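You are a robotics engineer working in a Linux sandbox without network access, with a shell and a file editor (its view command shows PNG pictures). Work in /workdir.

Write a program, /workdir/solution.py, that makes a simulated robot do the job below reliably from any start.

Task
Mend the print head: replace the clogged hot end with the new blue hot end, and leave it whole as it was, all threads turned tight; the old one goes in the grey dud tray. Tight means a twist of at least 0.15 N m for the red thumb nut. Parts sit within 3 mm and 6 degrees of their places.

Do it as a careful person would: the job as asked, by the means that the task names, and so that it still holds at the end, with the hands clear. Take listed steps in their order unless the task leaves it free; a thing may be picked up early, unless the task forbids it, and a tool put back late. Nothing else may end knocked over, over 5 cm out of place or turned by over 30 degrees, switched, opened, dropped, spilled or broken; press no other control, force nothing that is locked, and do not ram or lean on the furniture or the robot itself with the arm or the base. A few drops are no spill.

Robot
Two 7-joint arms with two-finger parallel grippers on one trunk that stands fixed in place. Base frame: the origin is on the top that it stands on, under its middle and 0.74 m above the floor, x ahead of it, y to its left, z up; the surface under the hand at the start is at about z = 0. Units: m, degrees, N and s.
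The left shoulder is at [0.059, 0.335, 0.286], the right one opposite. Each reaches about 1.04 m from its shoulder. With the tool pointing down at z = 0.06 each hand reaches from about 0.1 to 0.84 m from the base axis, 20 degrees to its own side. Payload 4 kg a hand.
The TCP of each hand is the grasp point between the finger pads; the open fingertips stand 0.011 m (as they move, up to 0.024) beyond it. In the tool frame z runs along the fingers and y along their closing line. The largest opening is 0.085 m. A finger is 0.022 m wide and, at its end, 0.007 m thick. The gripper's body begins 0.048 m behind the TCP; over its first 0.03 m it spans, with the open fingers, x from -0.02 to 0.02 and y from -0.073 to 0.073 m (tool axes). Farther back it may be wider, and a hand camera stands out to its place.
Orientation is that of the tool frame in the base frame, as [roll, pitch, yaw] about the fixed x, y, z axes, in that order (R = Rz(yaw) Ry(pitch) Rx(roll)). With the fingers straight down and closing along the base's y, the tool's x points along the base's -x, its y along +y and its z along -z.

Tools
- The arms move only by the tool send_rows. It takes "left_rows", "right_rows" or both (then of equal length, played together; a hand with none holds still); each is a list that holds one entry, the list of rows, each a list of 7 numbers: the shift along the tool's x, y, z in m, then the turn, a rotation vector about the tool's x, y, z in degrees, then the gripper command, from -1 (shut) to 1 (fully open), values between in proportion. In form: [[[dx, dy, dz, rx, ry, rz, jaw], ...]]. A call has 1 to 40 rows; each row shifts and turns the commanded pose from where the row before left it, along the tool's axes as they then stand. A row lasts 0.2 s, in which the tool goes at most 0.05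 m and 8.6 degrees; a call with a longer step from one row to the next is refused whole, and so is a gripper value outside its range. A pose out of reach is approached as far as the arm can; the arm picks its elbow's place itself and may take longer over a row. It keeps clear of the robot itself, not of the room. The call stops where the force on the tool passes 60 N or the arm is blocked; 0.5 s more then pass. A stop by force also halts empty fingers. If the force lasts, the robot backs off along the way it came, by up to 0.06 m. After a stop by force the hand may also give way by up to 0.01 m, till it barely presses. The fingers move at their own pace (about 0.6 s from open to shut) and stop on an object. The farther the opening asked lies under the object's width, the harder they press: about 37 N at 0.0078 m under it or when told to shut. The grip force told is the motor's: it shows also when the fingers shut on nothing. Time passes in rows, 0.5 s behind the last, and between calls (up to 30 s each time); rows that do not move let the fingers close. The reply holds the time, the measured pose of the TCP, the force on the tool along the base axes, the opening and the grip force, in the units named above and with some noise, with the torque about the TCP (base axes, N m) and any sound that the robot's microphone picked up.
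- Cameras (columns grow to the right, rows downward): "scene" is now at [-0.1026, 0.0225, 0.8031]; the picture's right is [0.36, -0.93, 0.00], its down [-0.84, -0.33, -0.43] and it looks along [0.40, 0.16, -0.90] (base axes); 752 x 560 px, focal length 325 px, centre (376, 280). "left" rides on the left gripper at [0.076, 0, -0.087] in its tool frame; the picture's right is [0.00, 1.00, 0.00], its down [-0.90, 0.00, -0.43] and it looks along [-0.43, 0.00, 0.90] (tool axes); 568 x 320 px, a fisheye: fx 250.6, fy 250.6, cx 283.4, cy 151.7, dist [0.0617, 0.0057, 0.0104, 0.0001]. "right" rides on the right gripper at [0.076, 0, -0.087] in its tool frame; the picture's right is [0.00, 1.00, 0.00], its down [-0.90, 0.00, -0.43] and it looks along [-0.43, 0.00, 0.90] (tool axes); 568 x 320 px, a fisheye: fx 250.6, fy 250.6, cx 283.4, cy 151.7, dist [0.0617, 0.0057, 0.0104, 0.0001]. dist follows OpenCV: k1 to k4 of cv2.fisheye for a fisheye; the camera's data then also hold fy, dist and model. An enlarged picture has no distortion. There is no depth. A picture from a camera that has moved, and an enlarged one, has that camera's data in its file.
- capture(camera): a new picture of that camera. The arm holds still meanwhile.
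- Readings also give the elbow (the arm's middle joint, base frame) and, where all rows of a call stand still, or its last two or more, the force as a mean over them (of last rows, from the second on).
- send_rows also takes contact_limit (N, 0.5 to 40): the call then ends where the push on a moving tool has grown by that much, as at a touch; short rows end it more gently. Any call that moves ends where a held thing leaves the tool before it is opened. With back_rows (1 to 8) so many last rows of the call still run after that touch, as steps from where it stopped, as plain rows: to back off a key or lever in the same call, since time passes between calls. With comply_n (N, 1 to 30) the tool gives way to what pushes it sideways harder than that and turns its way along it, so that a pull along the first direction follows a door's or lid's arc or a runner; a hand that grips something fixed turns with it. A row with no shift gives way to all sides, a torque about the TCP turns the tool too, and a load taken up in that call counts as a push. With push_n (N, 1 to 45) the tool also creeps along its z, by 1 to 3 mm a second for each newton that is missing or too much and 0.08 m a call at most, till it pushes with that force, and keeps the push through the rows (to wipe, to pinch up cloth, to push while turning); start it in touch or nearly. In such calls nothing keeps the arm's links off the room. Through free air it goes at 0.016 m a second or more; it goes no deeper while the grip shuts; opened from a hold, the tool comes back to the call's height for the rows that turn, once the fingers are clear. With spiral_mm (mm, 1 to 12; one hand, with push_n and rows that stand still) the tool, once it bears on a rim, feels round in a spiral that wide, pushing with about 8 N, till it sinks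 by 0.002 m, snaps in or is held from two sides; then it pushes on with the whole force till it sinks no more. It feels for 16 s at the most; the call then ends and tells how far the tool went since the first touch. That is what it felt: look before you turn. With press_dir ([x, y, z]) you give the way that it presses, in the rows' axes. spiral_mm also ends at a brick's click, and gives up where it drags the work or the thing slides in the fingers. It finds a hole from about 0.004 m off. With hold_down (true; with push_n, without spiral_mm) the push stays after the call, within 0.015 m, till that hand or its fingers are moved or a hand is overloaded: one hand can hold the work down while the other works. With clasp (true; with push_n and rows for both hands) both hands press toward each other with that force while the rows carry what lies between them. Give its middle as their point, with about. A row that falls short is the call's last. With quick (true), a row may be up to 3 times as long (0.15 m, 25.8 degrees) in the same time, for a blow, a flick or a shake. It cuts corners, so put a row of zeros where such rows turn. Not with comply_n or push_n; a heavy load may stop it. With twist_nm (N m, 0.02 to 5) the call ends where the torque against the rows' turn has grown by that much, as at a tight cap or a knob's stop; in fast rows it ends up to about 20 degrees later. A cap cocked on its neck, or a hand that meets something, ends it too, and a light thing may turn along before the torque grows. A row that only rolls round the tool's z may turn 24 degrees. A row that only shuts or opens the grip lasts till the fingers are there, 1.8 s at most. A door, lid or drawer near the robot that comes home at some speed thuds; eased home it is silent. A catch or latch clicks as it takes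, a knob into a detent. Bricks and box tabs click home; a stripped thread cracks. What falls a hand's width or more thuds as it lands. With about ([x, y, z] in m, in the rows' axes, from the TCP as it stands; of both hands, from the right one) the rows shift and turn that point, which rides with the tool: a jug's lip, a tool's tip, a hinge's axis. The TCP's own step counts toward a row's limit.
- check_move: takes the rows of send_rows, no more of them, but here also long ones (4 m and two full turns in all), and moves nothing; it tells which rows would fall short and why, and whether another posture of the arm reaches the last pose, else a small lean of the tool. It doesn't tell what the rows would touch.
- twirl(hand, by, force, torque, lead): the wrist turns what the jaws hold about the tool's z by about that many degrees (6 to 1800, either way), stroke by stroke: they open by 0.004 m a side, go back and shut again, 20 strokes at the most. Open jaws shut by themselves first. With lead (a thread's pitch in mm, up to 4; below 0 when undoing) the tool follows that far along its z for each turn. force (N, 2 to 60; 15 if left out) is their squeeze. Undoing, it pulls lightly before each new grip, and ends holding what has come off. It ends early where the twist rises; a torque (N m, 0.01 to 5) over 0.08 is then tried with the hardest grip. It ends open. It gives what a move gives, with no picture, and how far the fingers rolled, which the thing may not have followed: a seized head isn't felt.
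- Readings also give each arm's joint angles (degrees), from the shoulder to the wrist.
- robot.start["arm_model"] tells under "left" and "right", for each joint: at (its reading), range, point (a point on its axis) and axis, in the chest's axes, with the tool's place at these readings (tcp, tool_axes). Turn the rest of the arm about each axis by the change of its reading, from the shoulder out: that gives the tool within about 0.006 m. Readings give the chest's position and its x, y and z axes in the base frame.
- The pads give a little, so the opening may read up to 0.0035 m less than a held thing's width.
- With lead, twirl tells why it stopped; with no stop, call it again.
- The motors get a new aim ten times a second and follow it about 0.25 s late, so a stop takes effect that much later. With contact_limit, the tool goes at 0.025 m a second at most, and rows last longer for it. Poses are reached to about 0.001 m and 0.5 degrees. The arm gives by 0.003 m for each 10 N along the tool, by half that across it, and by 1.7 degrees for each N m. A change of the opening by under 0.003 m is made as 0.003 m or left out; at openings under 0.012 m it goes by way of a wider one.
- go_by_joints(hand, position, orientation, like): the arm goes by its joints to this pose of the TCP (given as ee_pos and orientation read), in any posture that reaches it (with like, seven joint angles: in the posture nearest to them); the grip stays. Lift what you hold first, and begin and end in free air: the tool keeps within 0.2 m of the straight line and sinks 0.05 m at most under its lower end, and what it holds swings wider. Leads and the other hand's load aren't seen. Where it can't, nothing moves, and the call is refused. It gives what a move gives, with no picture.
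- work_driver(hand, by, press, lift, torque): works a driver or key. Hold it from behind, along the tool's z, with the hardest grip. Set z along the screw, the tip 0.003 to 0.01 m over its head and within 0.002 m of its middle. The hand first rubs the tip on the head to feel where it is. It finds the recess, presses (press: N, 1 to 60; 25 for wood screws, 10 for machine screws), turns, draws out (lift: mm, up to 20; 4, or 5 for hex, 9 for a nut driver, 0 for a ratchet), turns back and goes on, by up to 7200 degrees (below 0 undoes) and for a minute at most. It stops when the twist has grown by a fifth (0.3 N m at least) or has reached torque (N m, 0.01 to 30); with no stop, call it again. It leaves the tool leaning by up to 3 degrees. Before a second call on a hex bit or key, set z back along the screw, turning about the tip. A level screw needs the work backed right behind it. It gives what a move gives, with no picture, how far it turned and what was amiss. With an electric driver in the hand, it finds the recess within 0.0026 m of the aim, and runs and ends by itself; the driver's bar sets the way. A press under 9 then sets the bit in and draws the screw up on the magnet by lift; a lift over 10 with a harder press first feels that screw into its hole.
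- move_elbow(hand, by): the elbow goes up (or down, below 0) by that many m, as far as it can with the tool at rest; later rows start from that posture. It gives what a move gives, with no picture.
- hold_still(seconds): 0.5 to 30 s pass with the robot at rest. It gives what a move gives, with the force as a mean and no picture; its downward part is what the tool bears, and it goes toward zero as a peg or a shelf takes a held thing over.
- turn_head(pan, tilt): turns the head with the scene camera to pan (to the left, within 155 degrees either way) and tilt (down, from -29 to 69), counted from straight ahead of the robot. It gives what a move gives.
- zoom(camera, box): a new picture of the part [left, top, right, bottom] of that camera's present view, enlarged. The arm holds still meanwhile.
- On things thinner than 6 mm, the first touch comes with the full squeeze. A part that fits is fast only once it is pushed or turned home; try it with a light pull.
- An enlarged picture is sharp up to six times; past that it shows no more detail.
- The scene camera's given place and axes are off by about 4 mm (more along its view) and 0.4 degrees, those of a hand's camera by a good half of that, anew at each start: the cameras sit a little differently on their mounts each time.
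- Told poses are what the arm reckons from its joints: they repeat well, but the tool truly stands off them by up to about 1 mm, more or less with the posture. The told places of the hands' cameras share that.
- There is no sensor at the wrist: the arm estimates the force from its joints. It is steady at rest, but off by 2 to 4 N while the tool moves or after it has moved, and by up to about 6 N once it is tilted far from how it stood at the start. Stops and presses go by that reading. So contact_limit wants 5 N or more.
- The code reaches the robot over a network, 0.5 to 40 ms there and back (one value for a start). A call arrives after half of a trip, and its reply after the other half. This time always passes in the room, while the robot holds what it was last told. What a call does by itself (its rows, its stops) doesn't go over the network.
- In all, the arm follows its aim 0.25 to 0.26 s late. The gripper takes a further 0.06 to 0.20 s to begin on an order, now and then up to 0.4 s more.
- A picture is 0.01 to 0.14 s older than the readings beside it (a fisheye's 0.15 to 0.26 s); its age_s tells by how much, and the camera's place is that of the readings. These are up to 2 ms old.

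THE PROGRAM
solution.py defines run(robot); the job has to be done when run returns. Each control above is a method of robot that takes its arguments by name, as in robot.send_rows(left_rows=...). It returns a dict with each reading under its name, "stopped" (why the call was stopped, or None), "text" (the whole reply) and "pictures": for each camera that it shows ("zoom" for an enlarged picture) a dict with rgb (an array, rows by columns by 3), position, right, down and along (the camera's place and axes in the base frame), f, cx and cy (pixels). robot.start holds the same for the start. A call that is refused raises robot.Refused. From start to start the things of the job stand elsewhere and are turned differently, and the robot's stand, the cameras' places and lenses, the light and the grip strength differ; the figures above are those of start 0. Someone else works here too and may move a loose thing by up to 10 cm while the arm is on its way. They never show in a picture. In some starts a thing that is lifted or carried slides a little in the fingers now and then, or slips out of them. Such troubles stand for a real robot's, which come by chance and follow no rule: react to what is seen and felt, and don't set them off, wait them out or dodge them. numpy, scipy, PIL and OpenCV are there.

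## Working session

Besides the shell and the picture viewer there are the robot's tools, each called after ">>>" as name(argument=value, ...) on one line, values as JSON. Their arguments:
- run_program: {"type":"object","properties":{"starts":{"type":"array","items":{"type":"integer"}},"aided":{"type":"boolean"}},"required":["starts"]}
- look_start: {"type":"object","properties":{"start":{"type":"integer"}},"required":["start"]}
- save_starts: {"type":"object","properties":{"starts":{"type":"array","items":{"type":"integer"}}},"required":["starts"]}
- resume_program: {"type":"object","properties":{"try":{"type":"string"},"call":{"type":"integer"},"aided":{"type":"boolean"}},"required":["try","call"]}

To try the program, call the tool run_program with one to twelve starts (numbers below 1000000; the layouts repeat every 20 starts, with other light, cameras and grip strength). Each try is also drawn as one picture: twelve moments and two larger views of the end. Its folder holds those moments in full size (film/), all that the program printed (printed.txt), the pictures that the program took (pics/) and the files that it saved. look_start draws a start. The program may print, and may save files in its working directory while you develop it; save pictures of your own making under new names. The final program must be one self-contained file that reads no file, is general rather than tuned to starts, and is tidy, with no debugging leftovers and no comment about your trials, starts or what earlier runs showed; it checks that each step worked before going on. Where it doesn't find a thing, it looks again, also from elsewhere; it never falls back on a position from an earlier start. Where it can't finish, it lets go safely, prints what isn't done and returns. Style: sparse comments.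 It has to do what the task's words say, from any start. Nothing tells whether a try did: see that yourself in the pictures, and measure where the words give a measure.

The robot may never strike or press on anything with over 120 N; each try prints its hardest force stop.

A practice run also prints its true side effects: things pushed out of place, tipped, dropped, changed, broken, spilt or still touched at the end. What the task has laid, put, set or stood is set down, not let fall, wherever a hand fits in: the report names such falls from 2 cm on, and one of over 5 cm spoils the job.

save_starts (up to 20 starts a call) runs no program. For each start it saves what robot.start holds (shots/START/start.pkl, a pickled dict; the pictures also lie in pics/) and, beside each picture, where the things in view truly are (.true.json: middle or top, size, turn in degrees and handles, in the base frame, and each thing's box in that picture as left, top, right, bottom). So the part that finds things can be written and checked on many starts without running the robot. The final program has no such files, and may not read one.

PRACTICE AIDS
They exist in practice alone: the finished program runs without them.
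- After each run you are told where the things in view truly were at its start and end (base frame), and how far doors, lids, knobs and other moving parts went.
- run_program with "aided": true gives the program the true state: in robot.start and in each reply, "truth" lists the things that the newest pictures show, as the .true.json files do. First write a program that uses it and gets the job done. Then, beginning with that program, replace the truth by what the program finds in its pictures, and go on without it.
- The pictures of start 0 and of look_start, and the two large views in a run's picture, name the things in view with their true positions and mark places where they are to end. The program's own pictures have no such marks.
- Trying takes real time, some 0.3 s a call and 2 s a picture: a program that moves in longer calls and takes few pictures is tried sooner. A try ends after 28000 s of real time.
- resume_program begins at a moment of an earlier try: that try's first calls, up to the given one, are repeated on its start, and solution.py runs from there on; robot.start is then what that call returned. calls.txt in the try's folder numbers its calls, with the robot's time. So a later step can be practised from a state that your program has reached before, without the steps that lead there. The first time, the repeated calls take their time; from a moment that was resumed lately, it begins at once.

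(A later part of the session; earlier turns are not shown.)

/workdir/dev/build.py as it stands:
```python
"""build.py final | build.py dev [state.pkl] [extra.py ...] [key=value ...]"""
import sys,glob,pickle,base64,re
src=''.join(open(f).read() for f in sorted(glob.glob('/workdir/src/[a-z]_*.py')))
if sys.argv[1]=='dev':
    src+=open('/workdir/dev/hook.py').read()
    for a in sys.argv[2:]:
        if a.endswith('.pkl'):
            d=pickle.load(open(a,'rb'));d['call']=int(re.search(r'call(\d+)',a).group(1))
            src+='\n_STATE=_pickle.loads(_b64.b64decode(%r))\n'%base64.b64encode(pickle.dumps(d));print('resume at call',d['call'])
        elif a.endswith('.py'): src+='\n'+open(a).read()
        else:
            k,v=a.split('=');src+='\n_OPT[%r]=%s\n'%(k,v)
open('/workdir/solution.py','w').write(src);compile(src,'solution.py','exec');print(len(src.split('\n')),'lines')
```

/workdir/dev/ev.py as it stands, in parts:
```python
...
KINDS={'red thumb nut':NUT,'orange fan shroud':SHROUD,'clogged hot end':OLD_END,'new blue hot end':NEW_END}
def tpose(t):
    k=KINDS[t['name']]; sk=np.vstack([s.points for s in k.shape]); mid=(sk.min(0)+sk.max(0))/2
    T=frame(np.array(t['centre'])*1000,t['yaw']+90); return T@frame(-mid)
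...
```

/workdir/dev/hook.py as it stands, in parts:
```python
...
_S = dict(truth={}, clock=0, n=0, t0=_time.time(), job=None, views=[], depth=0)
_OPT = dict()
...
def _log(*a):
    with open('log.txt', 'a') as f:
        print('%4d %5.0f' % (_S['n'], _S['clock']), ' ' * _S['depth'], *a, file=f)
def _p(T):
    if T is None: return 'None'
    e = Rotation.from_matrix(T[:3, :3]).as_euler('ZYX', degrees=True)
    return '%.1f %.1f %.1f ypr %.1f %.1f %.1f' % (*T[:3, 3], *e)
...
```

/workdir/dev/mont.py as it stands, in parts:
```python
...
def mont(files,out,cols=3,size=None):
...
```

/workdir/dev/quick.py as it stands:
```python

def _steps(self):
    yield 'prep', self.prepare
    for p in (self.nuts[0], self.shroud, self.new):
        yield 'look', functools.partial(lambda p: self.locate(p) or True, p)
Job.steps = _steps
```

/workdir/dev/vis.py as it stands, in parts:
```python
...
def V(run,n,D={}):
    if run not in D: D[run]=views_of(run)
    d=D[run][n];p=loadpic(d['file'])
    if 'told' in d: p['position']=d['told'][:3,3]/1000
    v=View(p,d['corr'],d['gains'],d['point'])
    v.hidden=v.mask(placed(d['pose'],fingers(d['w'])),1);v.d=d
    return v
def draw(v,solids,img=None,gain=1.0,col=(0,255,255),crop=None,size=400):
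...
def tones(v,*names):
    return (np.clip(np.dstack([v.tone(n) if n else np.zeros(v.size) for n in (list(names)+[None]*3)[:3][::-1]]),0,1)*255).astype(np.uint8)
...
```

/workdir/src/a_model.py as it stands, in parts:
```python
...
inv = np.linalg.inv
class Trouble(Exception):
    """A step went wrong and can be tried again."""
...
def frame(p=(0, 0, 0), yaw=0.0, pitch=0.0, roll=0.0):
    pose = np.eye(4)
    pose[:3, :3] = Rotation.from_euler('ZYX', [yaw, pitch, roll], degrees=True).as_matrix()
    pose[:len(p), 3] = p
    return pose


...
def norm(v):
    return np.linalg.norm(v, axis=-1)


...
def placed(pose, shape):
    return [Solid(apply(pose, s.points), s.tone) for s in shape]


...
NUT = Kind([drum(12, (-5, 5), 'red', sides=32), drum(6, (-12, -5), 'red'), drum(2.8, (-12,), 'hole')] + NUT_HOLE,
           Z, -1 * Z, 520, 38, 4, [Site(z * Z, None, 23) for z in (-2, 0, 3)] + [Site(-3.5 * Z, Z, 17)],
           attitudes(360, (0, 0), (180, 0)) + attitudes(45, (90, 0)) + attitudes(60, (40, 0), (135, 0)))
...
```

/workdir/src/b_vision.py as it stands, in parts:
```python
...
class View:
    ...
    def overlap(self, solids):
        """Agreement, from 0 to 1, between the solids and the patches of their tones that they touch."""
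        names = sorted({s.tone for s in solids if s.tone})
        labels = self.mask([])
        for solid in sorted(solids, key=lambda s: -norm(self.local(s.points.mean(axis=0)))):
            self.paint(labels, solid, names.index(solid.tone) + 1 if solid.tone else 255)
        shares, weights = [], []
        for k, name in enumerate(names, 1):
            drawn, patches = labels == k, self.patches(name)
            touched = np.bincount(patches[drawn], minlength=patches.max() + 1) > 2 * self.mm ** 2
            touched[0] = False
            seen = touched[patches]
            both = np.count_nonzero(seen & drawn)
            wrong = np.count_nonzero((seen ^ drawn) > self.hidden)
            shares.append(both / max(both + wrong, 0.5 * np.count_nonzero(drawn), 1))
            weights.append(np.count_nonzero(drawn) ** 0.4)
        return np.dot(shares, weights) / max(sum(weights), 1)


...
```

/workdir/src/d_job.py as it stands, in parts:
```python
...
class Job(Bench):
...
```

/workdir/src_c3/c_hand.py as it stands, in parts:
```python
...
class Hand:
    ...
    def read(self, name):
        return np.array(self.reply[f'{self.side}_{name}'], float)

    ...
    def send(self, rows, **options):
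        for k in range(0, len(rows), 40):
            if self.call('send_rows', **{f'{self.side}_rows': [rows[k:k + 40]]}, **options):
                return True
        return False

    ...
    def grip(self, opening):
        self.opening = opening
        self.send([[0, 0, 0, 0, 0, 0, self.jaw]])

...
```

>>> run_program(starts=[28,31,22,26,29,33,35,39], aided=true)

```text
start 28: the program ran to its end; ended at 75 s after 51 calls; force stops 0; side effects: none; picture: runs/019_start28/film.png
truly, at the start (base frame, m): new blue hot end middle [0.46, -0.193, 0.021], turned -22.0 degrees; orange fan shroud middle [0.319, -0.12, 0.054], turned -90.0 degrees; red thumb nut middle [0.33, -0.08, 0.065], turned -90.0 degrees; red thumb nut middle [0.33, -0.16, 0.065], turned -90.0 degrees; clogged hot end middle [0.326, -0.12, 0.041], turned -90.0 degrees; dud tray top [0.385, 0.055, 0.014], turned -90.0 degrees; print head carriage middle [0.346, -0.12, 0.044], turned -90.0 degrees; print head board middle [0.35, -0.12, 0.015], turned -90.0 degrees; print head leaflet middle [0.618, -0.137, 0.133], turned -92.0 degrees; grey dud tray middle [0.385, 0.055, 0.023], turned -90.0 degrees
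truly, at the end (base frame, m): new blue hot end middle [0.46, -0.193, 0.021], turned -22.0 degrees; orange fan shroud middle [0.319, -0.12, 0.054], turned -90.0 degrees; red thumb nut middle [0.33, -0.08, 0.065], turned -90.0 degrees; red thumb nut middle [0.33, -0.16, 0.065], turned -90.0 degrees; clogged hot end middle [0.326, -0.12, 0.041], turned -90.0 degrees; dud tray top [0.385, 0.055, 0.014], turned -90.0 degrees; print head carriage middle [0.346, -0.12, 0.044], turned -90.0 degrees; print head board middle [0.35, -0.12, 0.015], turned -90.0 degrees; grey dud tray middle [0.385, 0.055, 0.023], turned -90.0 degrees; print head leaflet middle [0.618, -0.137, 0.133], turned -92.0 degrees
The print head is mended.

start 31: the program ran to its end; ended at 68 s after 50 calls; force stops 0; side effects: none; picture: runs/019_start31/film.png
truly, at the start (base frame, m): new blue hot end middle [0.391, -0.229, 0.021], turned 124.0 degrees; orange fan shroud middle [0.269, -0.02, 0.054], turned -90.0 degrees; red thumb nut middle [0.28, 0.02, 0.065], turned -90.0 degrees; red thumb nut middle [0.28, -0.06, 0.065], turned -90.0 degrees; clogged hot end middle [0.276, -0.02, 0.041], turned -90.0 degrees; dud tray top [0.335, 0.155, 0.014], turned -90.0 degrees; grey dud tray middle [0.335, 0.155, 0.023], turned -90.0 degrees; print head leaflet middle [0.563, 0.007, 0.133], turned -88.0 degrees; print head carriage middle [0.296, -0.02, 0.044], turned -90.0 degrees; print head board middle [0.3, -0.02, 0.015], turned -90.0 degrees
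truly, at the end (base frame, m): new blue hot end middle [0.391, -0.229, 0.021], turned 124.0 degrees; orange fan shroud middle [0.269, -0.02, 0.054], turned -90.0 degrees; red thumb nut middle [0.28, 0.02, 0.065], turned -90.0 degrees; red thumb nut middle [0.28, -0.06, 0.065], turned -90.0 degrees; clogged hot end middle [0.276, -0.02, 0.041], turned -90.0 degrees; dud tray top [0.335, 0.155, 0.014], turned -90.0 degrees; print head carriage middle [0.296, -0.02, 0.044], turned -90.0 degrees; print head board middle [0.3, -0.02, 0.015], turned -90.0 degrees; grey dud tray middle [0.335, 0.155, 0.023], turned -90.0 degrees; print head leaflet middle [0.563, 0.007, 0.133], turned -88.0 degrees
The print head is mended.

start 22: the program ran to its end; ended at 94 s after 53 calls; force stops 0; side effects: none; picture: runs/019_start22/film.png
truly, at the start (base frame, m): new blue hot end middle [0.372, -0.328, 0.021], turned 120.0 degrees; orange fan shroud middle [0.319, -0.12, 0.054], turned -90.0 degrees; red thumb nut middle [0.33, -0.08, 0.065], turned -90.0 degrees; red thumb nut middle [0.33, -0.16, 0.065], turned -90.0 degrees; clogged hot end middle [0.326, -0.12, 0.041], turned -90.0 degrees; dud tray top [0.385, 0.055, 0.014], turned -90.0 degrees; print head leaflet middle [0.613, -0.161, 0.133], turned -87.0 degrees; grey dud tray middle [0.385, 0.055, 0.023], turned -90.0 degrees; print head carriage middle [0.346, -0.12, 0.044], turned -90.0 degrees; print head board middle [0.35, -0.12, 0.015], turned -90.0 degrees
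truly, at the end (base frame, m): new blue hot end middle [0.372, -0.328, 0.021], turned 120.0 degrees; orange fan shroud middle [0.319, -0.12, 0.054], turned -90.0 degrees; red thumb nut middle [0.33, -0.08, 0.065], turned -90.0 degrees; red thumb nut middle [0.33, -0.16, 0.065], turned -90.0 degrees; clogged hot end middle [0.326, -0.12, 0.041], turned -90.0 degrees; dud tray top [0.385, 0.055, 0.014], turned -90.0 degrees; print head carriage middle [0.346, -0.12, 0.044], turned -90.0 degrees; print head board middle [0.35, -0.12, 0.015], turned -90.0 degrees; print head leaflet middle [0.613, -0.161, 0.133], turned -87.0 degrees; grey dud tray middle [0.385, 0.055, 0.023], turned -90.0 degrees
The print head is mended.

start 26: the program ran to its end; ended at 66 s after 48 calls; force stops 0; side effects: none; picture: runs/019_start26/film.png
truly, at the start (base frame, m): new blue hot end middle [0.326, -0.178, 0.021], turned -81.0 degrees; orange fan shroud middle [0.269, 0.03, 0.054], turned -90.0 degrees; red thumb nut middle [0.28, 0.07, 0.065], turned -90.0 degrees; red thumb nut middle [0.28, -0.01, 0.065], turned -90.0 degrees; clogged hot end middle [0.276, 0.03, 0.041], turned -90.0 degrees; dud tray top [0.335, 0.205, 0.014], turned -90.0 degrees; grey dud tray middle [0.335, 0.205, 0.023], turned -90.0 degrees; print head leaflet middle [0.564, 0.031, 0.133], turned -92.0 degrees; print head carriage middle [0.296, 0.03, 0.044], turned -90.0 degrees; print head board middle [0.3, 0.03, 0.015], turned -90.0 degrees
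truly, at the end (base frame, m): new blue hot end middle [0.326, -0.178, 0.021], turned -81.0 degrees; orange fan shroud middle [0.269, 0.03, 0.054], turned -90.0 degrees; red thumb nut middle [0.28, 0.07, 0.065], turned -90.0 degrees; red thumb nut middle [0.28, -0.01, 0.065], turned -90.0 degrees; clogged hot end middle [0.276, 0.03, 0.041], turned -90.0 degrees; dud tray top [0.335, 0.205, 0.014], turned -90.0 degrees; print head carriage middle [0.296, 0.03, 0.044], turned -90.0 degrees; print head board middle [0.3, 0.03, 0.015], turned -90.0 degrees; grey dud tray middle [0.335, 0.205, 0.023], turned -90.0 degrees; print head leaflet middle [0.564, 0.031, 0.133], turned -92.0 degrees
The print head is mended.

start 29: the program ran to its end; ended at 94 s after 54 calls; force stops 0; side effects: none; picture: runs/019_start29/film.png
truly, at the start (base frame, m): new blue hot end middle [0.387, -0.317, 0.021], turned 95.0 degrees; orange fan shroud middle [0.319, -0.12, 0.054], turned -90.0 degrees; red thumb nut middle [0.33, -0.08, 0.065], turned -90.0 degrees; red thumb nut middle [0.33, -0.16, 0.065], turned -90.0 degrees; clogged hot end middle [0.326, -0.12, 0.041], turned -90.0 degrees; dud tray top [0.385, 0.055, 0.014], turned -90.0 degrees; print head leaflet middle [0.621, -0.157, 0.133], turned -89.0 degrees; grey dud tray middle [0.385, 0.055, 0.023], turned -90.0 degrees; print head carriage middle [0.346, -0.12, 0.044], turned -90.0 degrees; print head board middle [0.35, -0.12, 0.015], turned -90.0 degrees; orange club t-shirt middle [0.315, -0.734, 0.033], its own corners (two of the hem, then the upper outer ends) [[0.249, -0.737, 0.002], [0.306, -0.739, 0.001], [0.343, -0.833, 0.001], [0.258, -0.656, 0.006]], the middle of its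 top edge [0.397, -0.74, 0.002], 20% lying open
truly, at the end (base frame, m): new blue hot end middle [0.387, -0.317, 0.021], turned 95.0 degrees; orange fan shroud middle [0.319, -0.12, 0.054], turned -90.0 degrees; red thumb nut middle [0.33, -0.08, 0.065], turned -90.0 degrees; red thumb nut middle [0.33, -0.16, 0.065], turned -90.0 degrees; clogged hot end middle [0.326, -0.12, 0.041], turned -90.0 degrees; dud tray top [0.385, 0.055, 0.014], turned -90.0 degrees; print head carriage middle [0.346, -0.12, 0.044], turned -90.0 degrees; print head board middle [0.35, -0.12, 0.015], turned -90.0 degrees; grey dud tray middle [0.385, 0.055, 0.023], turned -90.0 degrees; print head leaflet middle [0.621, -0.157, 0.133], turned -89.0 degrees
The print head is mended.

start 33: the program ran to its end; ended at 69 s after 51 calls; force stops 0; side effects: none; picture: runs/019_start33/film.png
truly, at the start (base frame, m): new blue hot end middle [0.458, -0.158, 0.021], turned -97.0 degrees; orange fan shroud middle [0.319, 0.03, 0.054], turned -90.0 degrees; red thumb nut middle [0.33, 0.07, 0.065], turned -90.0 degrees; red thumb nut middle [0.33, -0.01, 0.065], turned -90.0 degrees; clogged hot end middle [0.326, 0.03, 0.041], turned -90.0 degrees; dud tray top [0.385, 0.205, 0.014], turned -90.0 degrees; grey dud tray middle [0.385, 0.205, 0.023], turned -90.0 degrees; print head carriage middle [0.346, 0.03, 0.044], turned -90.0 degrees; print head leaflet middle [0.609, -0.051, 0.133], turned -90.0 degrees; print head board middle [0.35, 0.03, 0.015], turned -90.0 degrees
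truly, at the end (base frame, m): new blue hot end middle [0.458, -0.158, 0.021], turned -97.0 degrees; orange fan shroud middle [0.319, 0.03, 0.054], turned -90.0 degrees; red thumb nut middle [0.33, 0.07, 0.065], turned -90.0 degrees; red thumb nut middle [0.33, -0.01, 0.065], turned -90.0 degrees; clogged hot end middle [0.326, 0.03, 0.041], turned -90.0 degrees; dud tray top [0.385, 0.205, 0.014], turned -90.0 degrees; print head carriage middle [0.346, 0.03, 0.044], turned -90.0 degrees; print head board middle [0.35, 0.03, 0.015], turned -90.0 degrees; print head leaflet middle [0.609, -0.051, 0.133], turned -90.0 degrees; grey dud tray middle [0.385, 0.205, 0.023], turned -90.0 degrees
The print head is mended.

start 35: the program ran to its end; ended at 81 s after 50 calls; force stops 0; side effects: none; picture: runs/019_start35/film.png
truly, at the start (base frame, m): new blue hot end middle [0.468, -0.258, 0.021], turned 40.0 degrees; orange fan shroud middle [0.319, -0.07, 0.054], turned -90.0 degrees; red thumb nut middle [0.33, -0.03, 0.065], turned -90.0 degrees; red thumb nut middle [0.33, -0.11, 0.065], turned -90.0 degrees; clogged hot end middle [0.326, -0.07, 0.041], turned -90.0 degrees; dud tray top [0.385, 0.105, 0.014], turned -90.0 degrees; print head leaflet middle [0.622, -0.008, 0.133], turned -90.0 degrees; grey dud tray middle [0.385, 0.105, 0.023], turned -90.0 degrees; print head carriage middle [0.346, -0.07, 0.044], turned -90.0 degrees; print head board middle [0.35, -0.07, 0.015], turned -90.0 degrees; orange club t-shirt middle [0.315, -0.684, 0.033], its own corners (two of the hem, then the upper outer ends) [[0.249, -0.687, 0.002], [0.305, -0.689, 0.001], [0.343, -0.783, 0.001], [0.257, -0.606, 0.006]], the middle of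 its top edge [0.397, -0.69, 0.002], 20% lying open
truly, at the end (base frame, m): new blue hot end middle [0.468, -0.258, 0.021], turned 40.0 degrees; orange fan shroud middle [0.319, -0.07, 0.054], turned -90.0 degrees; red thumb nut middle [0.33, -0.03, 0.065], turned -90.0 degrees; red thumb nut middle [0.33, -0.11, 0.065], turned -90.0 degrees; clogged hot end middle [0.326, -0.07, 0.041], turned -90.0 degrees; dud tray top [0.385, 0.105, 0.014], turned -90.0 degrees; print head carriage middle [0.346, -0.07, 0.044], turned -90.0 degrees; print head board middle [0.35, -0.07, 0.015], turned -90.0 degrees; grey dud tray middle [0.385, 0.105, 0.023], turned -90.0 degrees; print head leaflet middle [0.622, -0.008, 0.133], turned -90.0 degrees
The print head is mended.

start 39: the program ran to its end; ended at 70 s after 49 calls; force stops 0; side effects: none; picture: runs/019_start39/film.png
truly, at the start (base frame, m): new blue hot end middle [0.442, -0.224, 0.021], turned -134.0 degrees; orange fan shroud middle [0.319, -0.07, 0.054], turned -90.0 degrees; red thumb nut middle [0.33, -0.03, 0.065], turned -90.0 degrees; red thumb nut middle [0.33, -0.11, 0.065], turned -90.0 degrees; clogged hot end middle [0.326, -0.07, 0.041], turned -90.0 degrees; dud tray top [0.385, 0.105, 0.014], turned -90.0 degrees; print head carriage middle [0.346, -0.07, 0.044], turned -90.0 degrees; grey dud tray middle [0.385, 0.105, 0.023], turned -90.0 degrees; print head leaflet middle [0.616, -0.032, 0.133], turned -87.0 degrees; print head board middle [0.35, -0.07, 0.015], turned -90.0 degrees
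truly, at the end (base frame, m): new blue hot end middle [0.442, -0.224, 0.021], turned -134.0 degrees; orange fan shroud middle [0.319, -0.07, 0.054], turned -90.0 degrees; red thumb nut middle [0.33, -0.03, 0.065], turned -90.0 degrees; red thumb nut middle [0.33, -0.11, 0.065], turned -90.0 degrees; clogged hot end middle [0.326, -0.07, 0.041], turned -90.0 degrees; dud tray top [0.385, 0.105, 0.014], turned -90.0 degrees; print head carriage middle [0.346, -0.07, 0.044], turned -90.0 degrees; print head board middle [0.35, -0.07, 0.015], turned -90.0 degrees; grey dud tray middle [0.385, 0.105, 0.023], turned -90.0 degrees; print head leaflet middle [0.616, -0.032, 0.133], turned -87.0 degrees
The print head is mended.
```

```bash
cd /workdir; for r in runs/019_*; do echo $r; grep -h "spot_head\|!!\|=inspect\|=locate new\|>>" $r/log.txt | sed 's/  */ /g' | cut -c1-150; grep -h "=calibrate" $r/log.txt | tail -1 | cut -c1-150; done
```

```text
runs/019_start22
 5 16 =spot_head 334.0 -119.7 0.0 ypr -1.1 0.0 0.0 gains [0.83 0.88 0.9 ] 
 32 55 =inspect [331.2 -79.4 70.3] ['1:0.80', 'z70.2 p-9 r7'] 
 38 61 =inspect [ 331.2 -119.4 58.3] ['1:0.83', 'z58.1 p-2 r0'] 
 50 82 =inspect [ 390. -316.6 26.3] ['60:0.88', 'z22.7 p0 r0'] 
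 50 82 =locate new hot end 370.4 -329.9 22.3 ypr -149.3 0.0 0.0 err [2.2 0.4 1.3] Tyaw -150.0 Ttilt 0 
  22    43   =calibrate corr 0.4 -0.5 -2.5 ypr -0.0 0.0 0.2 head 331.2 -119.4 1.3 ypr -0.0 0.0 0.0 err [1.2 0.6 1.8] Tyaw 0.0 Ttilt 0 
runs/019_start26
 4 6 =spot_head 283.5 28.1 0.0 ypr 0.2 0.0 0.0 gains [0.84 0.9 0.95] 
 30 44 =inspect [279.6 70. 69.5] ['1:0.80', 'z69.2 p-13 r9'] 
 36 50 =inspect [279.7 30. 57.5] ['1:0.83', 'z56.6 p-1 r0'] 
 46 61 =inspect [ 306.8 -179.6 25.5] ['60:0.87', 'z21.7 p-0 r-0'] 
 46 61 =locate new hot end 329.7 -177.1 21.5 ypr 9.6 0.0 0.0 err [-0.8 0.2 0.5] Tyaw 9.0 Ttilt 0 
  20    32   =calibrate corr 2.2 -2.2 -2.8 ypr -0.0 -0.0 -0.0 head 279.7 30.0 0.5 ypr 0.1 0.0 0.0 err [-0.4 -0.   1. ] Tyaw 0.0 Ttilt 0 
runs/019_start28
 4 12 =spot_head 329.6 -118.9 0.0 ypr -1.0 0.0 0.0 gains [0.74 0.77 0.73] 
 33 54 =inspect [330.8 -80.1 69.9] ['1:0.84', 'z69.2 p-7 r3'] 
 39 60 =inspect [ 330.8 -120.1 57.9] ['1:0.84', 'z57.0 p-0 r0'] 
 49 71 =inspect [ 450.5 -212.4 25.9] ['60:0.89', 'z21.5 p1 r1'] 
 49 71 =locate new hot end 461.7 -190.4 21.9 ypr 68.3 0.0 0.0 err [ 0. -1.6 0.9] Tyaw 68.0 Ttilt 0 
  23    42   =calibrate corr -0.3 1.5 -3.6 ypr -0.0 -0.0 0.0 head 330.8 -120.1 0.9 ypr -0.0 0.0 0.0 err [ 0.8 -0.1  1.4] Tyaw 0.0 Ttilt 0 
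runs/019_start29
 5 16 =spot_head 331.7 -119.7 0.0 ypr -0.7 0.0 0.0 gains [0.99 1.01 1.03] 
 33 55 =inspect [329.8 -80.4 70. ] ['1:0.80', 'z70.5 p-13 r9'] 
 39 60 =inspect [ 329.9 -120.4 58. ] ['1:0.84', 'z57.0 p0 r0'] 
 50 81 =inspect [ 405.5 -314.7 26. ] ['60:0.77', 'z22.5 p0 r0'] 
 50 81 =locate new hot end 382.6 -317.3 22.0 ypr -174.4 0.0 0.0 err [0. 0.1 1. ] Tyaw -175.0 Ttilt 0 
  23    43   =calibrate corr -1.2 -0.6 -4.2 ypr 0.1 0.1 0.0 head 329.9 -120.4 1.0 ypr 0.1 0.0 0.0 err [-0.2 -0.4  1.5] Tyaw 0.0 Ttilt 0 
runs/019_start31
 4 7 =spot_head 277.7 -17.7 0.0 ypr 0.4 0.0 0.0 gains [0.9 0.98 1.07] 
 32 46 =inspect [279.1 19.5 69.7] ['1:0.81', 'z70.2 p-2 r13'] 
 38 51 =inspect [279.2 -20.5 57.7] ['1:0.87', 'z56.5 p-0 r0'] 
 48 63 =inspect [ 406.2 -217.2 25.7] ['60:0.88', 'z22.2 p-1 r0'] 
 48 63 =locate new hot end 387.0 -230.3 21.7 ypr -146.2 0.0 0.0 err [-0.2 1.2 0.7] Tyaw -146.0 Ttilt 0 
  22    34   =calibrate corr -1.9 1.5 -4.6 ypr -0.0 -0.1 -0.2 head 279.2 -20.5 0.7 ypr 0.2 0.0 0.0 err [-0.9 -0.5  1.2] Tyaw 0.0 Ttilt 0 
runs/019_start33
 4 6 =spot_head 328.8 33.6 0.0 ypr 0.6 0.0 0.0 gains [0.93 0.98 1. ] 
 32 45 =inspect [330. 70. 69.8] ['1:0.80', 'z69.6 p-8 r10'] 
 38 51 =inspect [330. 30. 57.8] ['1:0.83', 'z57.1 p-2 r-0'] 
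 49 63 =inspect [ 439.6 -155.2 25.8] ['60:0.88', 'z21.8 p-0 r-1'] 
 49 63 =locate new hot end 461.9 -158.1 21.8 ypr -7.5 0.0 0.0 err [-0.6 0.4 0.8] Tyaw -7.0 Ttilt 0 
  21    33   =calibrate corr -2.1 1.6 -1.1 ypr -0.1 -0.2 -0.2 head 330.0 30.0 0.8 ypr -0.0 0.0 0.0 err [0.  0.  1.3] Tyaw 0.0 Ttilt 0 
runs/019_start35
 5 17 =spot_head 334.3 -72.4 0.0 ypr -0.2 0.0 0.0 gains [0.93 0.96 0.99] 
 32 56 =inspect [330.2 -29.7 70.1] ['1:0.78', 'z70.5 p-16 r12', '23:0.77', 'z70.7 p-17 r13'] 
 38 63 =inspect [330.3 -69.7 58.1] ['1:0.84', 'z57.6 p-2 r0'] 
 48 75 =inspect [ 483.7 -274. 26.1] ['60:0.91', 'z21.8 p-1 r90'] 
 48 75 =locate new hot end 466.5 -254.8 22.1 ypr 130.6 0.0 0.0 err [ 1.4 -0.3 1.1] Tyaw 130.0 Ttilt 0 
  22    45   =calibrate corr 1.8 -1.9 -0.8 ypr 0.1 0.1 0.0 head 330.3 -69.7 1.1 ypr 0.2 0.0 0.0 err [0.2 0.3 1.6] Tyaw 0.0 Ttilt 0 
runs/019_start39
 4 8 =spot_head 328.9 -70.1 0.0 ypr -0.7 0.0 0.0 gains [0.97 0.96 0.98] 
 31 48 =inspect [329.8 -30.6 69.7] ['1:0.76', 'z70.9 p-17 r13', '23:0.78', 'z70.3 p-13 r9'] 
 37 54 =inspect [329.6 -70.6 57.7] ['1:0.83', 'z57.7 p-2 r-1'] 
 47 65 =inspect [ 428. -213.5 25.7] ['60:0.76', 'z22.2 p1 r-0'] 
 47 65 =locate new hot end 444.4 -226.5 21.7 ypr -44.5 0.0 0.0 err [-0.8 0.7 0.7] Tyaw -44.0 Ttilt 0 
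  21    36   =calibrate corr -0.9 1.3 -1.3 ypr -0.0 -0.1 -0.2 head 329.6 -70.6 0.7 ypr -0.2 0.0 0.0 err [-0.2 -0.6  1.2] Tyaw 0.0 Ttilt 0 
```

```bash
cd /workdir; cat > dev/t2.py <<'E'
exec(open('/workdir/dev/ev.py').read().split("def job")[0])
R=pickle.load(open('v/ev.pkl','rb'))
R=sorted(R,key=lambda x:x[4])[:int(sys.argv[1])]
ims=[[],[]]
for run,n,name,z,o,e in R:
    v=V(run,n); t=min([t for t in v.d['truth'] if t['name']==name and 'centre' in t],key=lambda t:norm(np.array(t['centre'])*1000-v.d['point'])); T=frame(e)@tpose(t)
    k=KINDS[name]; S=placed(T,k.shape); c=25 if k is NUT else 50
    ims[0].append(draw(v,S,crop=c,size=260,col=None,gain=1.3))
    ims[1].append(draw(v,S,img=tones(v,*sorted({s.tone for s in S if s.tone})),crop=c,size=260))
    print(run,n,round(o,2))
mont(sum(ims,[]),'v/a.png',len(R),260)
E
python dev/ev.py new 019; python dev/t2.py 5
```

```text
new blue hot end low 10 overlap [0.63 0.66 0.86 0.88] err [0.34 0.52 0.52] [('019_start39', 47, np.float64(0.63)), ('019_start29', 46, np.float64(0.69)), ('019_start31', 48, np.float64(0.86)), ('019_start33', 49, np.float64(0.87))]
019_start39 47 0.63
019_start29 46 0.69
019_start31 48 0.86
019_start33 49 0.87
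019_start26 43 0.88
```

View /workdir/v/a.png

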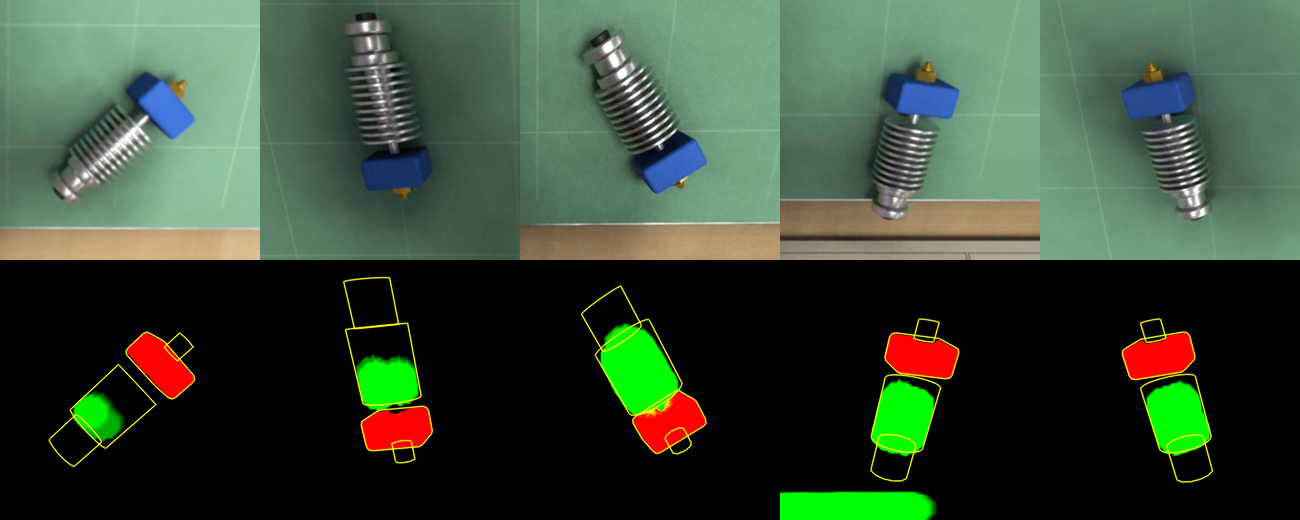

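```bash
cd /workdir; python - <<'E'
p='/workdir/src/b_vision.py'; s=open(p).read()
s=s.replace("weights.append(np.count_nonzero(drawn) ** 0.4)","weights.append(np.count_nonzero(drawn) ** 0.4 * (0.6 if name == 'fins' else 1))")
open(p,'w').write(s)
E
cat > dev/drops.py <<'E'

import random as _random
_move = Hand.move
def _movef(self, aims, step=40, within=2.0):
    job = _S['job']
    if self.loaded and step == 25:
        rng = _S.setdefault('rng', _random.Random(int(job.head[1, 3] * 1000)))
        done = _S.setdefault('drops', {})
        dist = [norm((a[:3] - job.head[:3, 3])[:2]) for a in aims]
        if done.get(_S['step'], 0) < _OPT.get('drops', 1) and min(dist) < 70 and _S['step'] in _OPT.get('at', range(20)):
            done[_S['step']] = done.get(_S['step'], 0) + 1
            lim = rng.choice(_OPT.get('lim', [60, 85, 120]))
            ks = [k for k, d in enumerate(dist) if d < max(lim, min(dist) + 1)]
            k = rng.choice(ks)
            rows = self.rows(aims[:k + 1], step, 7.5)
            jaw = (self.width + 6) / 42.5 - 1
            rows[-1][6] = jaw
            self.loaded = False
            self.send(rows + [[0] * 6 + [jaw]] * 2)
            _log('DROP', job.held.name, 'at', _p(inv(job.head) @ self.pose @ job.in_hand))
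            self.loaded = True
            self.grip(0)
            self.loaded = False
            raise Trouble('injected drop, width %.1f' % self.width)
    return _move(self, aims, step, within)
Hand.move = _movef
if _OPT.get('notight'):
    Job.tighten = lambda self, nut: self.tight.append(nut)
E
python dev/build.py dev notight=1 dev/drops.py
```

```text
1373 lines
```

>>> run_program(starts=[28,31,22,26], aided=true)

```text
start 28: the program ran to its end; ended at 474 s after 266 calls; force stops 0; side effects: none; picture: runs/020_start28/film.png
truly, at the start (base frame, m): new blue hot end middle [0.46, -0.193, 0.021], turned -22.0 degrees; orange fan shroud middle [0.319, -0.12, 0.054], turned -90.0 degrees; red thumb nut middle [0.33, -0.08, 0.065], turned -90.0 degrees; red thumb nut middle [0.33, -0.16, 0.065], turned -90.0 degrees; clogged hot end middle [0.326, -0.12, 0.041], turned -90.0 degrees; dud tray top [0.385, 0.055, 0.014], turned -90.0 degrees; print head carriage middle [0.346, -0.12, 0.044], turned -90.0 degrees; print head board middle [0.35, -0.12, 0.015], turned -90.0 degrees; print head leaflet middle [0.618, -0.137, 0.133], turned -92.0 degrees; grey dud tray middle [0.385, 0.055, 0.023], turned -90.0 degrees
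truly, at the end (base frame, m): new blue hot end middle [0.46, -0.193, 0.021], turned -22.0 degrees; orange fan shroud middle [0.362, -0.169, 0.054], turned -97.0 degrees; red thumb nut middle [0.274, 0.029, 0.02], turned -114.0 degrees; red thumb nut middle [0.329, -0.208, 0.019], turned -82.0 degrees; clogged hot end middle [0.326, -0.12, 0.041], turned -90.0 degrees; dud tray top [0.385, 0.055, 0.014], turned -90.0 degrees; print head carriage middle [0.346, -0.12, 0.044], turned -90.0 degrees; print head board middle [0.35, -0.12, 0.015], turned -90.0 degrees; grey dud tray middle [0.385, 0.055, 0.023], turned -90.0 degrees; print head leaflet middle [0.618, -0.137, 0.133], turned -92.0 degrees
Trying again: it slipped out of the fingers
Trying again: it slipped out of the fingers
Trying again: it slipped out of the fingers
Trying again: there is no room to grip the fan shroud
Trying again: there is no room to grip the fan shroud
Trying again: there is no room to grip the fan shroud
Trying again: there is no room to grip the fan shroud
Trying again: there is no room to grip the fan shroud
Trying again: there is no room to grip the fan shroud
Trying again: there is no room to grip the fan shroud
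Trying again: there is no room to grip the fan shroud
Trying again: there is no room to grip the fan shroud
Trying again: there is no room to grip the fan shroud
Trying again: there is no room to grip the fan shroud
Not done: take off the fan shroud; put the clogged hot end in the dud tray; fit the new hot end; fit the fan shroud; screw the left nut tight; screw the right nut tight; leave the clogged hot end in the dud tray

start 31: the program ran to its end; ended at 1417 s after 936 calls; force stops 0; side effects: none; picture: runs/020_start31/film.png
truly, at the start (base frame, m): new blue hot end middle [0.391, -0.229, 0.021], turned 124.0 degrees; orange fan shroud middle [0.269, -0.02, 0.054], turned -90.0 degrees; red thumb nut middle [0.28, 0.02, 0.065], turned -90.0 degrees; red thumb nut middle [0.28, -0.06, 0.065], turned -90.0 degrees; clogged hot end middle [0.276, -0.02, 0.041], turned -90.0 degrees; dud tray top [0.335, 0.155, 0.014], turned -90.0 degrees; grey dud tray middle [0.335, 0.155, 0.023], turned -90.0 degrees; print head leaflet middle [0.563, 0.007, 0.133], turned -88.0 degrees; print head carriage middle [0.296, -0.02, 0.044], turned -90.0 degrees; print head board middle [0.3, -0.02, 0.015], turned -90.0 degrees
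truly, at the end (base frame, m): new blue hot end middle [0.276, -0.02, 0.041], turned 30.0 degrees; orange fan shroud middle [0.269, -0.02, 0.054], turned -90.0 degrees; red thumb nut middle [0.254, 0.128, 0.019], turned -51.0 degrees; red thumb nut middle [0.33, -0.128, 0.019], turned -155.0 degrees; clogged hot end middle [0.335, 0.157, 0.025], turned -89.0 degrees; dud tray top [0.335, 0.155, 0.014], turned -90.0 degrees; print head carriage middle [0.296, -0.02, 0.044], turned -90.0 degrees; print head board middle [0.3, -0.02, 0.015], turned -90.0 degrees; grey dud tray middle [0.335, 0.155, 0.023], turned -90.0 degrees; print head leaflet middle [0.563, 0.007, 0.133], turned -88.0 degrees
Trying again: it slipped out of the fingers
Trying again: it slipped out of the fingers
Trying again: it slipped out of the fingers
Trying again: it slipped out of the fingers
Trying again: it slipped out of the fingers
Trying again: it slipped out of the fingers
Trying again: the new hot end has slid in the fingers
Trying again: it slipped out of the fingers
Trying again: it slipped out of the fingers
Trying again: the fan shroud has slid in the fingers
Trying again: it slipped out of the fingers
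Trying again: it slipped out of the fingers
Not done: screw the left nut tight; screw the right nut tight; leave the clogged hot end in the dud tray

start 22: the program ran to its end; ended at 2481 s after 1602 calls; force stops 0; side effects: none; picture: runs/020_start22/film.png
truly, at the start (base frame, m): new blue hot end middle [0.372, -0.328, 0.021], turned 120.0 degrees; orange fan shroud middle [0.319, -0.12, 0.054], turned -90.0 degrees; red thumb nut middle [0.33, -0.08, 0.065], turned -90.0 degrees; red thumb nut middle [0.33, -0.16, 0.065], turned -90.0 degrees; clogged hot end middle [0.326, -0.12, 0.041], turned -90.0 degrees; dud tray top [0.385, 0.055, 0.014], turned -90.0 degrees; print head leaflet middle [0.613, -0.161, 0.133], turned -87.0 degrees; grey dud tray middle [0.385, 0.055, 0.023], turned -90.0 degrees; print head carriage middle [0.346, -0.12, 0.044], turned -90.0 degrees; print head board middle [0.35, -0.12, 0.015], turned -90.0 degrees
truly, at the end (base frame, m): new blue hot end middle [0.372, -0.328, 0.021], turned 120.0 degrees; orange fan shroud middle [0.35, -0.164, 0.054], turned -79.0 degrees; red thumb nut middle [0.269, 0.084, 0.019], turned -118.0 degrees; red thumb nut middle [0.329, -0.221, 0.019], turned -22.0 degrees; clogged hot end middle [0.327, -0.12, 0.041], turned -89.0 degrees; dud tray top [0.385, 0.055, 0.014], turned -90.0 degrees; print head carriage middle [0.346, -0.12, 0.044], turned -89.0 degrees; print head board middle [0.35, -0.12, 0.015], turned -90.0 degrees; print head leaflet middle [0.613, -0.161, 0.133], turned -87.0 degrees; grey dud tray middle [0.385, 0.055, 0.023], turned -90.0 degrees
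Trying again: it slipped out of the fingers
Trying again: it slipped out of the fingers
Trying again: it slipped out of the fingers
Trying again: the fan shroud is not in sight
Trying again: the fan shroud is not in sight
Trying again: the fan shroud is not in sight
Trying again: the fan shroud is not in sight
Trying again: the fan shroud is not in sight
Trying again: the fan shroud is not in sight
Trying again: the fan shroud is not in sight
Trying again: the fan shroud is not in sight
Trying again: the fan shroud is not in sight
Trying again: the fan shroud is not in sight
Trying again: the fan shroud is not in sight
Not done: take off the fan shroud; put the clogged hot end in the dud tray; fit the new hot end; fit the fan shroud; screw the left nut tight; screw the right nut tight; leave the clogged hot end in the dud tray

start 26: the program ran to its end; ended at 1653 s after 924 calls; force stops 0; side effects: none; picture: runs/020_start26/film.png
truly, at the start (base frame, m): new blue hot end middle [0.326, -0.178, 0.021], turned -81.0 degrees; orange fan shroud middle [0.269, 0.03, 0.054], turned -90.0 degrees; red thumb nut middle [0.28, 0.07, 0.065], turned -90.0 degrees; red thumb nut middle [0.28, -0.01, 0.065], turned -90.0 degrees; clogged hot end middle [0.276, 0.03, 0.041], turned -90.0 degrees; dud tray top [0.335, 0.205, 0.014], turned -90.0 degrees; grey dud tray middle [0.335, 0.205, 0.023], turned -90.0 degrees; print head leaflet middle [0.564, 0.031, 0.133], turned -92.0 degrees; print head carriage middle [0.296, 0.03, 0.044], turned -90.0 degrees; print head board middle [0.3, 0.03, 0.015], turned -90.0 degrees
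truly, at the end (base frame, m): new blue hot end middle [0.275, 0.03, 0.041], turned -178.0 degrees; orange fan shroud middle [0.268, 0.03, 0.054], turned -90.0 degrees; red thumb nut middle [0.28, 0.07, 0.07], turned 115.0 degrees; red thumb nut middle [0.33, -0.069, 0.021], turned -164.0 degrees; clogged hot end middle [0.336, 0.208, 0.025], turned 82.0 degrees; dud tray top [0.335, 0.205, 0.014], turned -90.0 degrees; print head carriage middle [0.296, 0.03, 0.044], turned -90.0 degrees; print head board middle [0.3, 0.03, 0.015], turned -90.0 degrees; print head leaflet middle [0.564, 0.031, 0.133], turned -92.0 degrees; grey dud tray middle [0.335, 0.205, 0.023], turned -90.0 degrees
Trying again: it slipped out of the fingers
Trying again: the left nut does not come off
Trying again: it slipped out of the fingers
Trying again: it slipped out of the fingers
Trying again: the fingers missed the fan shroud
Trying again: the fingers missed the fan shroud
Trying again: the fingers missed the fan shroud
Trying again: the arm did not get where it was sent
Trying again: the fingers missed the fan shroud
Trying again: the fingers missed the fan shroud
Trying again: it slipped out of the fingers
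Trying again: it slipped out of the fingers
Trying again: it slipped out of the fingers
Trying again: it slipped out of the fingers
Trying again: it slipped out of the fingers
Trying again: it slipped out of the fingers
Trying again: the arm did not get where it was sent
Trying again: the arm did not get where it was sent
Trying again: the arm did not get where it was sent
Trying again: the arm did not get where it was sent
Not done: screw the right nut tight; leave the clogged hot end in the dud tray
```

```bash
cd /workdir; f(){ grep -v "####\|>> send_rows.*left the tool\|=survey\| post \|=lower\|spin\|=pick\|=feel\|=calib\|spot_head" runs/$1/log.txt | sed 's/  */ /g' | cut -c1-${4:-170} | sed -n "$2,$3p"; }; f 020_start28 1 34; echo; f 020_start22 1 36
```

```text
 33 55 =inspect [330.9 -80.1 70. ] ['1:0.76', 'z70.6 p-11 r17', '23:0.77', 'z70.3 p-10 r15'] 
 33 55 =locate left nut 331.0 -79.9 70.0 ypr 9.3 0.0 0.0 err [1. 0.1 1.5] Tyaw 0.0 Ttilt 0 
 33 55 unscrew left nut
 79 176 >> twirl [0.3314, -0.0798, 0.0989] 0.024 [-0.5, 0.1, 0.5] fingers rolled: -210.0 | strokes: 2 | stopped: it has come off its thread and is still held
 83 182 DROP left nut at -5.9 58.7 83.9 ypr -110.3 -0.1 0.1
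 84 183 !! unscrew it slipped out of the fingers
 93 193 =inspect [325. -61.4 59.8] NONE T [([0.274, 0.029, 0.02], -114.0, 54), ([0.33, -0.16, 0.065], -90.0, 0)] 
 103 206 =inspect [274.8 26.7 26. ] ['22:0.79', 'z22.6 p49 r-28'] 
 103 206 =locate left nut 274.5 32.1 22.6 ypr 67.2 48.8 -27.5 err [1.1 0.3 0.6] Tyaw -24.0 Ttilt 54 
 110 213 =inspect [ 330.8 -160.1 70. ] ['1:0.77', 'z70.3 p-11 r-14', '23:0.81', 'z69.6 p9 r-5'] 
 110 213 =locate right nut 331.4 -160.0 70.0 ypr 124.6 0.0 0.0 err [ 1.4 -0. 1.5] Tyaw 0.0 Ttilt 0 
 110 213 unscrew right nut
 158 335 >> twirl [0.3305, -0.1587, 0.0993] 0.024 [-0.1, 1.2, 0.2] fingers rolled: -200.0 | strokes: 2 | stopped: it has come off its thread and is still held
 162 340 DROP right nut at 0.6 -54.7 90.7 ypr -96.7 -0.0 0.1
 163 341 !! unscrew it slipped out of the fingers
 172 351 =inspect [ 331.3 -174.8 66.7] ['22:0.74', 'z16.7 p32 r-12'] 
 172 351 =locate right nut 330.2 -207.8 16.7 ypr -55.9 32.3 -12.3 err [-0.5 1.3 -5.2] Tyaw 8.0 Ttilt 180 
 178 358 =inspect [ 330.8 -120.1 58. ] ['1:0.89', 'z57.2 p-1 r1'] 
 178 358 =locate fan shroud 330.7 -119.9 58.0 ypr -0.1 0.0 0.0 err [0.7 0.1 1. ] Tyaw 0.0 Ttilt 0 
 178 358 set_aside fan shroud
 179 358 pick fan shroud grip[ 330.7 -119.9 83.3 -180.1 0. ] o46 c-6.3
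 189 374 DROP fan shroud at 24.9 -52.1 94.5 ypr 0.1 -0.1 0.4
 190 375 !! set_aside it slipped out of the fingers
 204 394 =inspect [ 355.6 -172.2 70.4] ['96:0.65', 'z47.9 p30 r-162', '96:0.65', 'z46.3 p32 r-166'] 
 204 394 =locate fan shroud 372.8 -148.6 46.3 ypr -30.5 31.6 -165.7 err [ 3.7 23.8 0.5] Tyaw -7.0 Ttilt 46 
 204 394 set_aside fan shroud
 204 394 !! set_aside there is no room to grip the fan shroud
 210 403 =inspect [ 372.8 -148.6 46.3] ['1:0.62', 'z47.0 p35 r-164', '97:0.72', 'z43.3 p6 r-137'] 
 210 403 =locate fan shroud 372.0 -162.2 43.3 ypr -6.1 5.8 -137.4 err [-0.9 5.9 -7.4] Tyaw -7.0 Ttilt 46 
 210 403 set_aside fan shroud
 210 403 !! set_aside there is no room to grip the fan shroud
 216 410 =inspect [ 372. -162.2 43.3] ['1:0.70', 'z40.6 p12 r-138', '97:0.72', 'z43.2 p6 r-137'] 
 216 410 =locate fan shroud 371.9 -162.2 43.2 ypr -6.1 6.0 -137.3 err [-1. 5.9 -7.5] Tyaw -7.0 Ttilt 46 
 216 410 set_aside fan shroud

 32 54 =inspect [331.2 -79.4 70.4] ['1:0.75', 'z71.8 p-4 r-20', '23:0.75', 'z71.8 p-3 r-20'] 
 32 54 =locate left nut 331.2 -79.3 70.4 ypr 8.5 0.0 0.0 err [1.2 0.7 1.9] Tyaw 0.0 Ttilt 0 
 32 54 unscrew left nut
 83 177 >> twirl [0.3308, -0.0797, 0.0997] 0.024 [-0.7, 0.8, -1.0] fingers rolled: -210.0 | strokes: 2 | stopped: it has come off its thread and is still held
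 87 180 DROP left nut at -2.8 43.0 91.8 ypr -20.6 -0.2 -0.1
 88 181 !! unscrew it slipped out of the fingers
 104 201 =inspect [328.4 -76.5 68.1] ['22:0.76', 'z68.2 p-2 r1'] NONE T [([0.269, 0.084, 0.019], -118.0, 180), ([0.33, -0.16, 0.065], -90.0, 0)] 
 114 214 =inspect [269.8 80.4 26.4] ['22:0.72', 'z20.0 p36 r-5'] 
 114 214 =locate left nut 269.9 84.9 20.0 ypr -39.6 36.0 -4.7 err [-0.8 2. -1.8] Tyaw -28.0 Ttilt 180 
 121 222 =inspect [ 331.2 -159.4 70.4] ['1:0.76', 'z70.5 p-13 r-15', '23:0.78', 'z70.0 p2 r-16'] 
 121 222 =locate right nut 331.6 -159.5 70.4 ypr 58.7 0.0 0.0 err [1.6 0.5 1.9] Tyaw 0.0 Ttilt 0 
 121 222 unscrew right nut
 165 340 >> twirl [0.3316, -0.1595, 0.0989] 0.024 [0.4, 0.5, -0.3] fingers rolled: -220.0 | strokes: 2 | stopped: it has come off its thread and is still held
 169 349 DROP right nut at 0.0 -73.4 74.9 ypr 159.5 -0.3 -0.1
 170 350 !! unscrew it slipped out of the fingers
 178 361 =inspect [ 331.2 -192.8 51.3] ['22:0.86', 'z23.7 p-9 r10'] 
 178 361 =locate right nut 331.2 -193.7 23.4 ypr 5.5 0.0 0.0 err [1.2 1.3 0.9] Tyaw 62.0 Ttilt 0 
 178 361 set_aside right nut
 179 361 pick right nut grip[ 331.2 -196.7 42.1 -90. 0. ] o39 c-7.2
 199 387 =inspect [ 330. -220. 22.9] ['1:0.82', 'z23.2 p-12 r9'] 
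 199 387 =locate right nut 330.0 -220.0 23.4 ypr 8.0 0.0 0.0 err [1. 1. 0.9] Tyaw 68.0 Ttilt 0 
 206 396 =inspect [ 331.2 -119.4 58.4] ['1:0.89', 'z57.9 p-1 r-0'] 
 206 396 =locate fan shroud 331.5 -119.8 58.4 ypr 0.8 0.0 0.0 err [1.5 1.1 1.4] Tyaw 1.0 Ttilt 0 
 206 396 set_aside fan shroud
 207 396 pick fan shroud grip[ 331.5 -119.8 83.7 -179.2 0. ] o46 c-6.3
 219 413 DROP fan shroud at 36.3 -44.0 94.8 ypr 0.4 0.4 0.7
 220 414 !! set_aside it slipped out of the fingers
 241 443 =inspect [ 367.5 -163.5 71.2] ['96:0.59', 'z52.2 p26 r-139', '96:0.62', 'z49.9 p23 r-138', '96:0.53', 'z55.0 p-16 r140'] NONE T [([0.35, -0.164, 0.054], -79.0, 4
 264 477 =inspect [ 356.5 -159.4 26.4] ['96:0.59', 'z51.2 p22 r-143', '96:0.61', 'z50.7 p22 r-139', '96:0.54', 'z55.3 p-17 r138'] NONE T [([0.35, -0.164, 0.054], -79.0, 4
 287 510 =inspect [ 354.5 -169.6 26.4] ['96:0.58', 'z50.7 p22 r-144', '96:0.61', 'z50.4 p23 r-141', '96:0.54', 'z56.1 p-17 r138'] NONE T [([0.35, -0.164, 0.054], -79.0, 4
 311 546 =inspect [ 356.6 -153.7 26.4] ['96:0.59', 'z54.7 p20 r-141', '96:0.61', 'z51.9 p21 r-139', '96:0.54', 'z56.9 p-19 r138'] NONE T [([0.35, -0.164, 0.054], -79.0, 4
 320 562 =inspect [ 306. -670. 26.4] NONE T [([0.35, -0.164, 0.054], -79.0, 49)] 
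 346 602 =inspect [ 360. -162.7 26.4] ['96:0.59', 'z50.3 p22 r-143', '96:0.61', 'z50.5 p22 r-139', '96:0.54', 'z55.1 p-17 r138'] NONE T [([0.35, -0.164, 0.054], -79.0, 49
 346 602 !! locate the fan shroud is not in sight
 365 631 =inspect [ 367.5 -163.5 71.2] ['96:0.58', 'z49.9 p17 r131', '96:0.58', 'z51.1 p25 r-144', '96:0.54', 'z55.6 p-12 r139'] NONE T [([0.35, -0.164, 0.054], -79.0, 49
 388 665 =inspect [ 356.9 -158.4 26.4] ['96:0.59', 'z49.0 p26 r-147', '96:0.58', 'z48.7 p24 r-148', '96:0.54', 'z54.9 p-12 r139'] NONE T [([0.35, -0.164, 0.054], -79.0, 4
```

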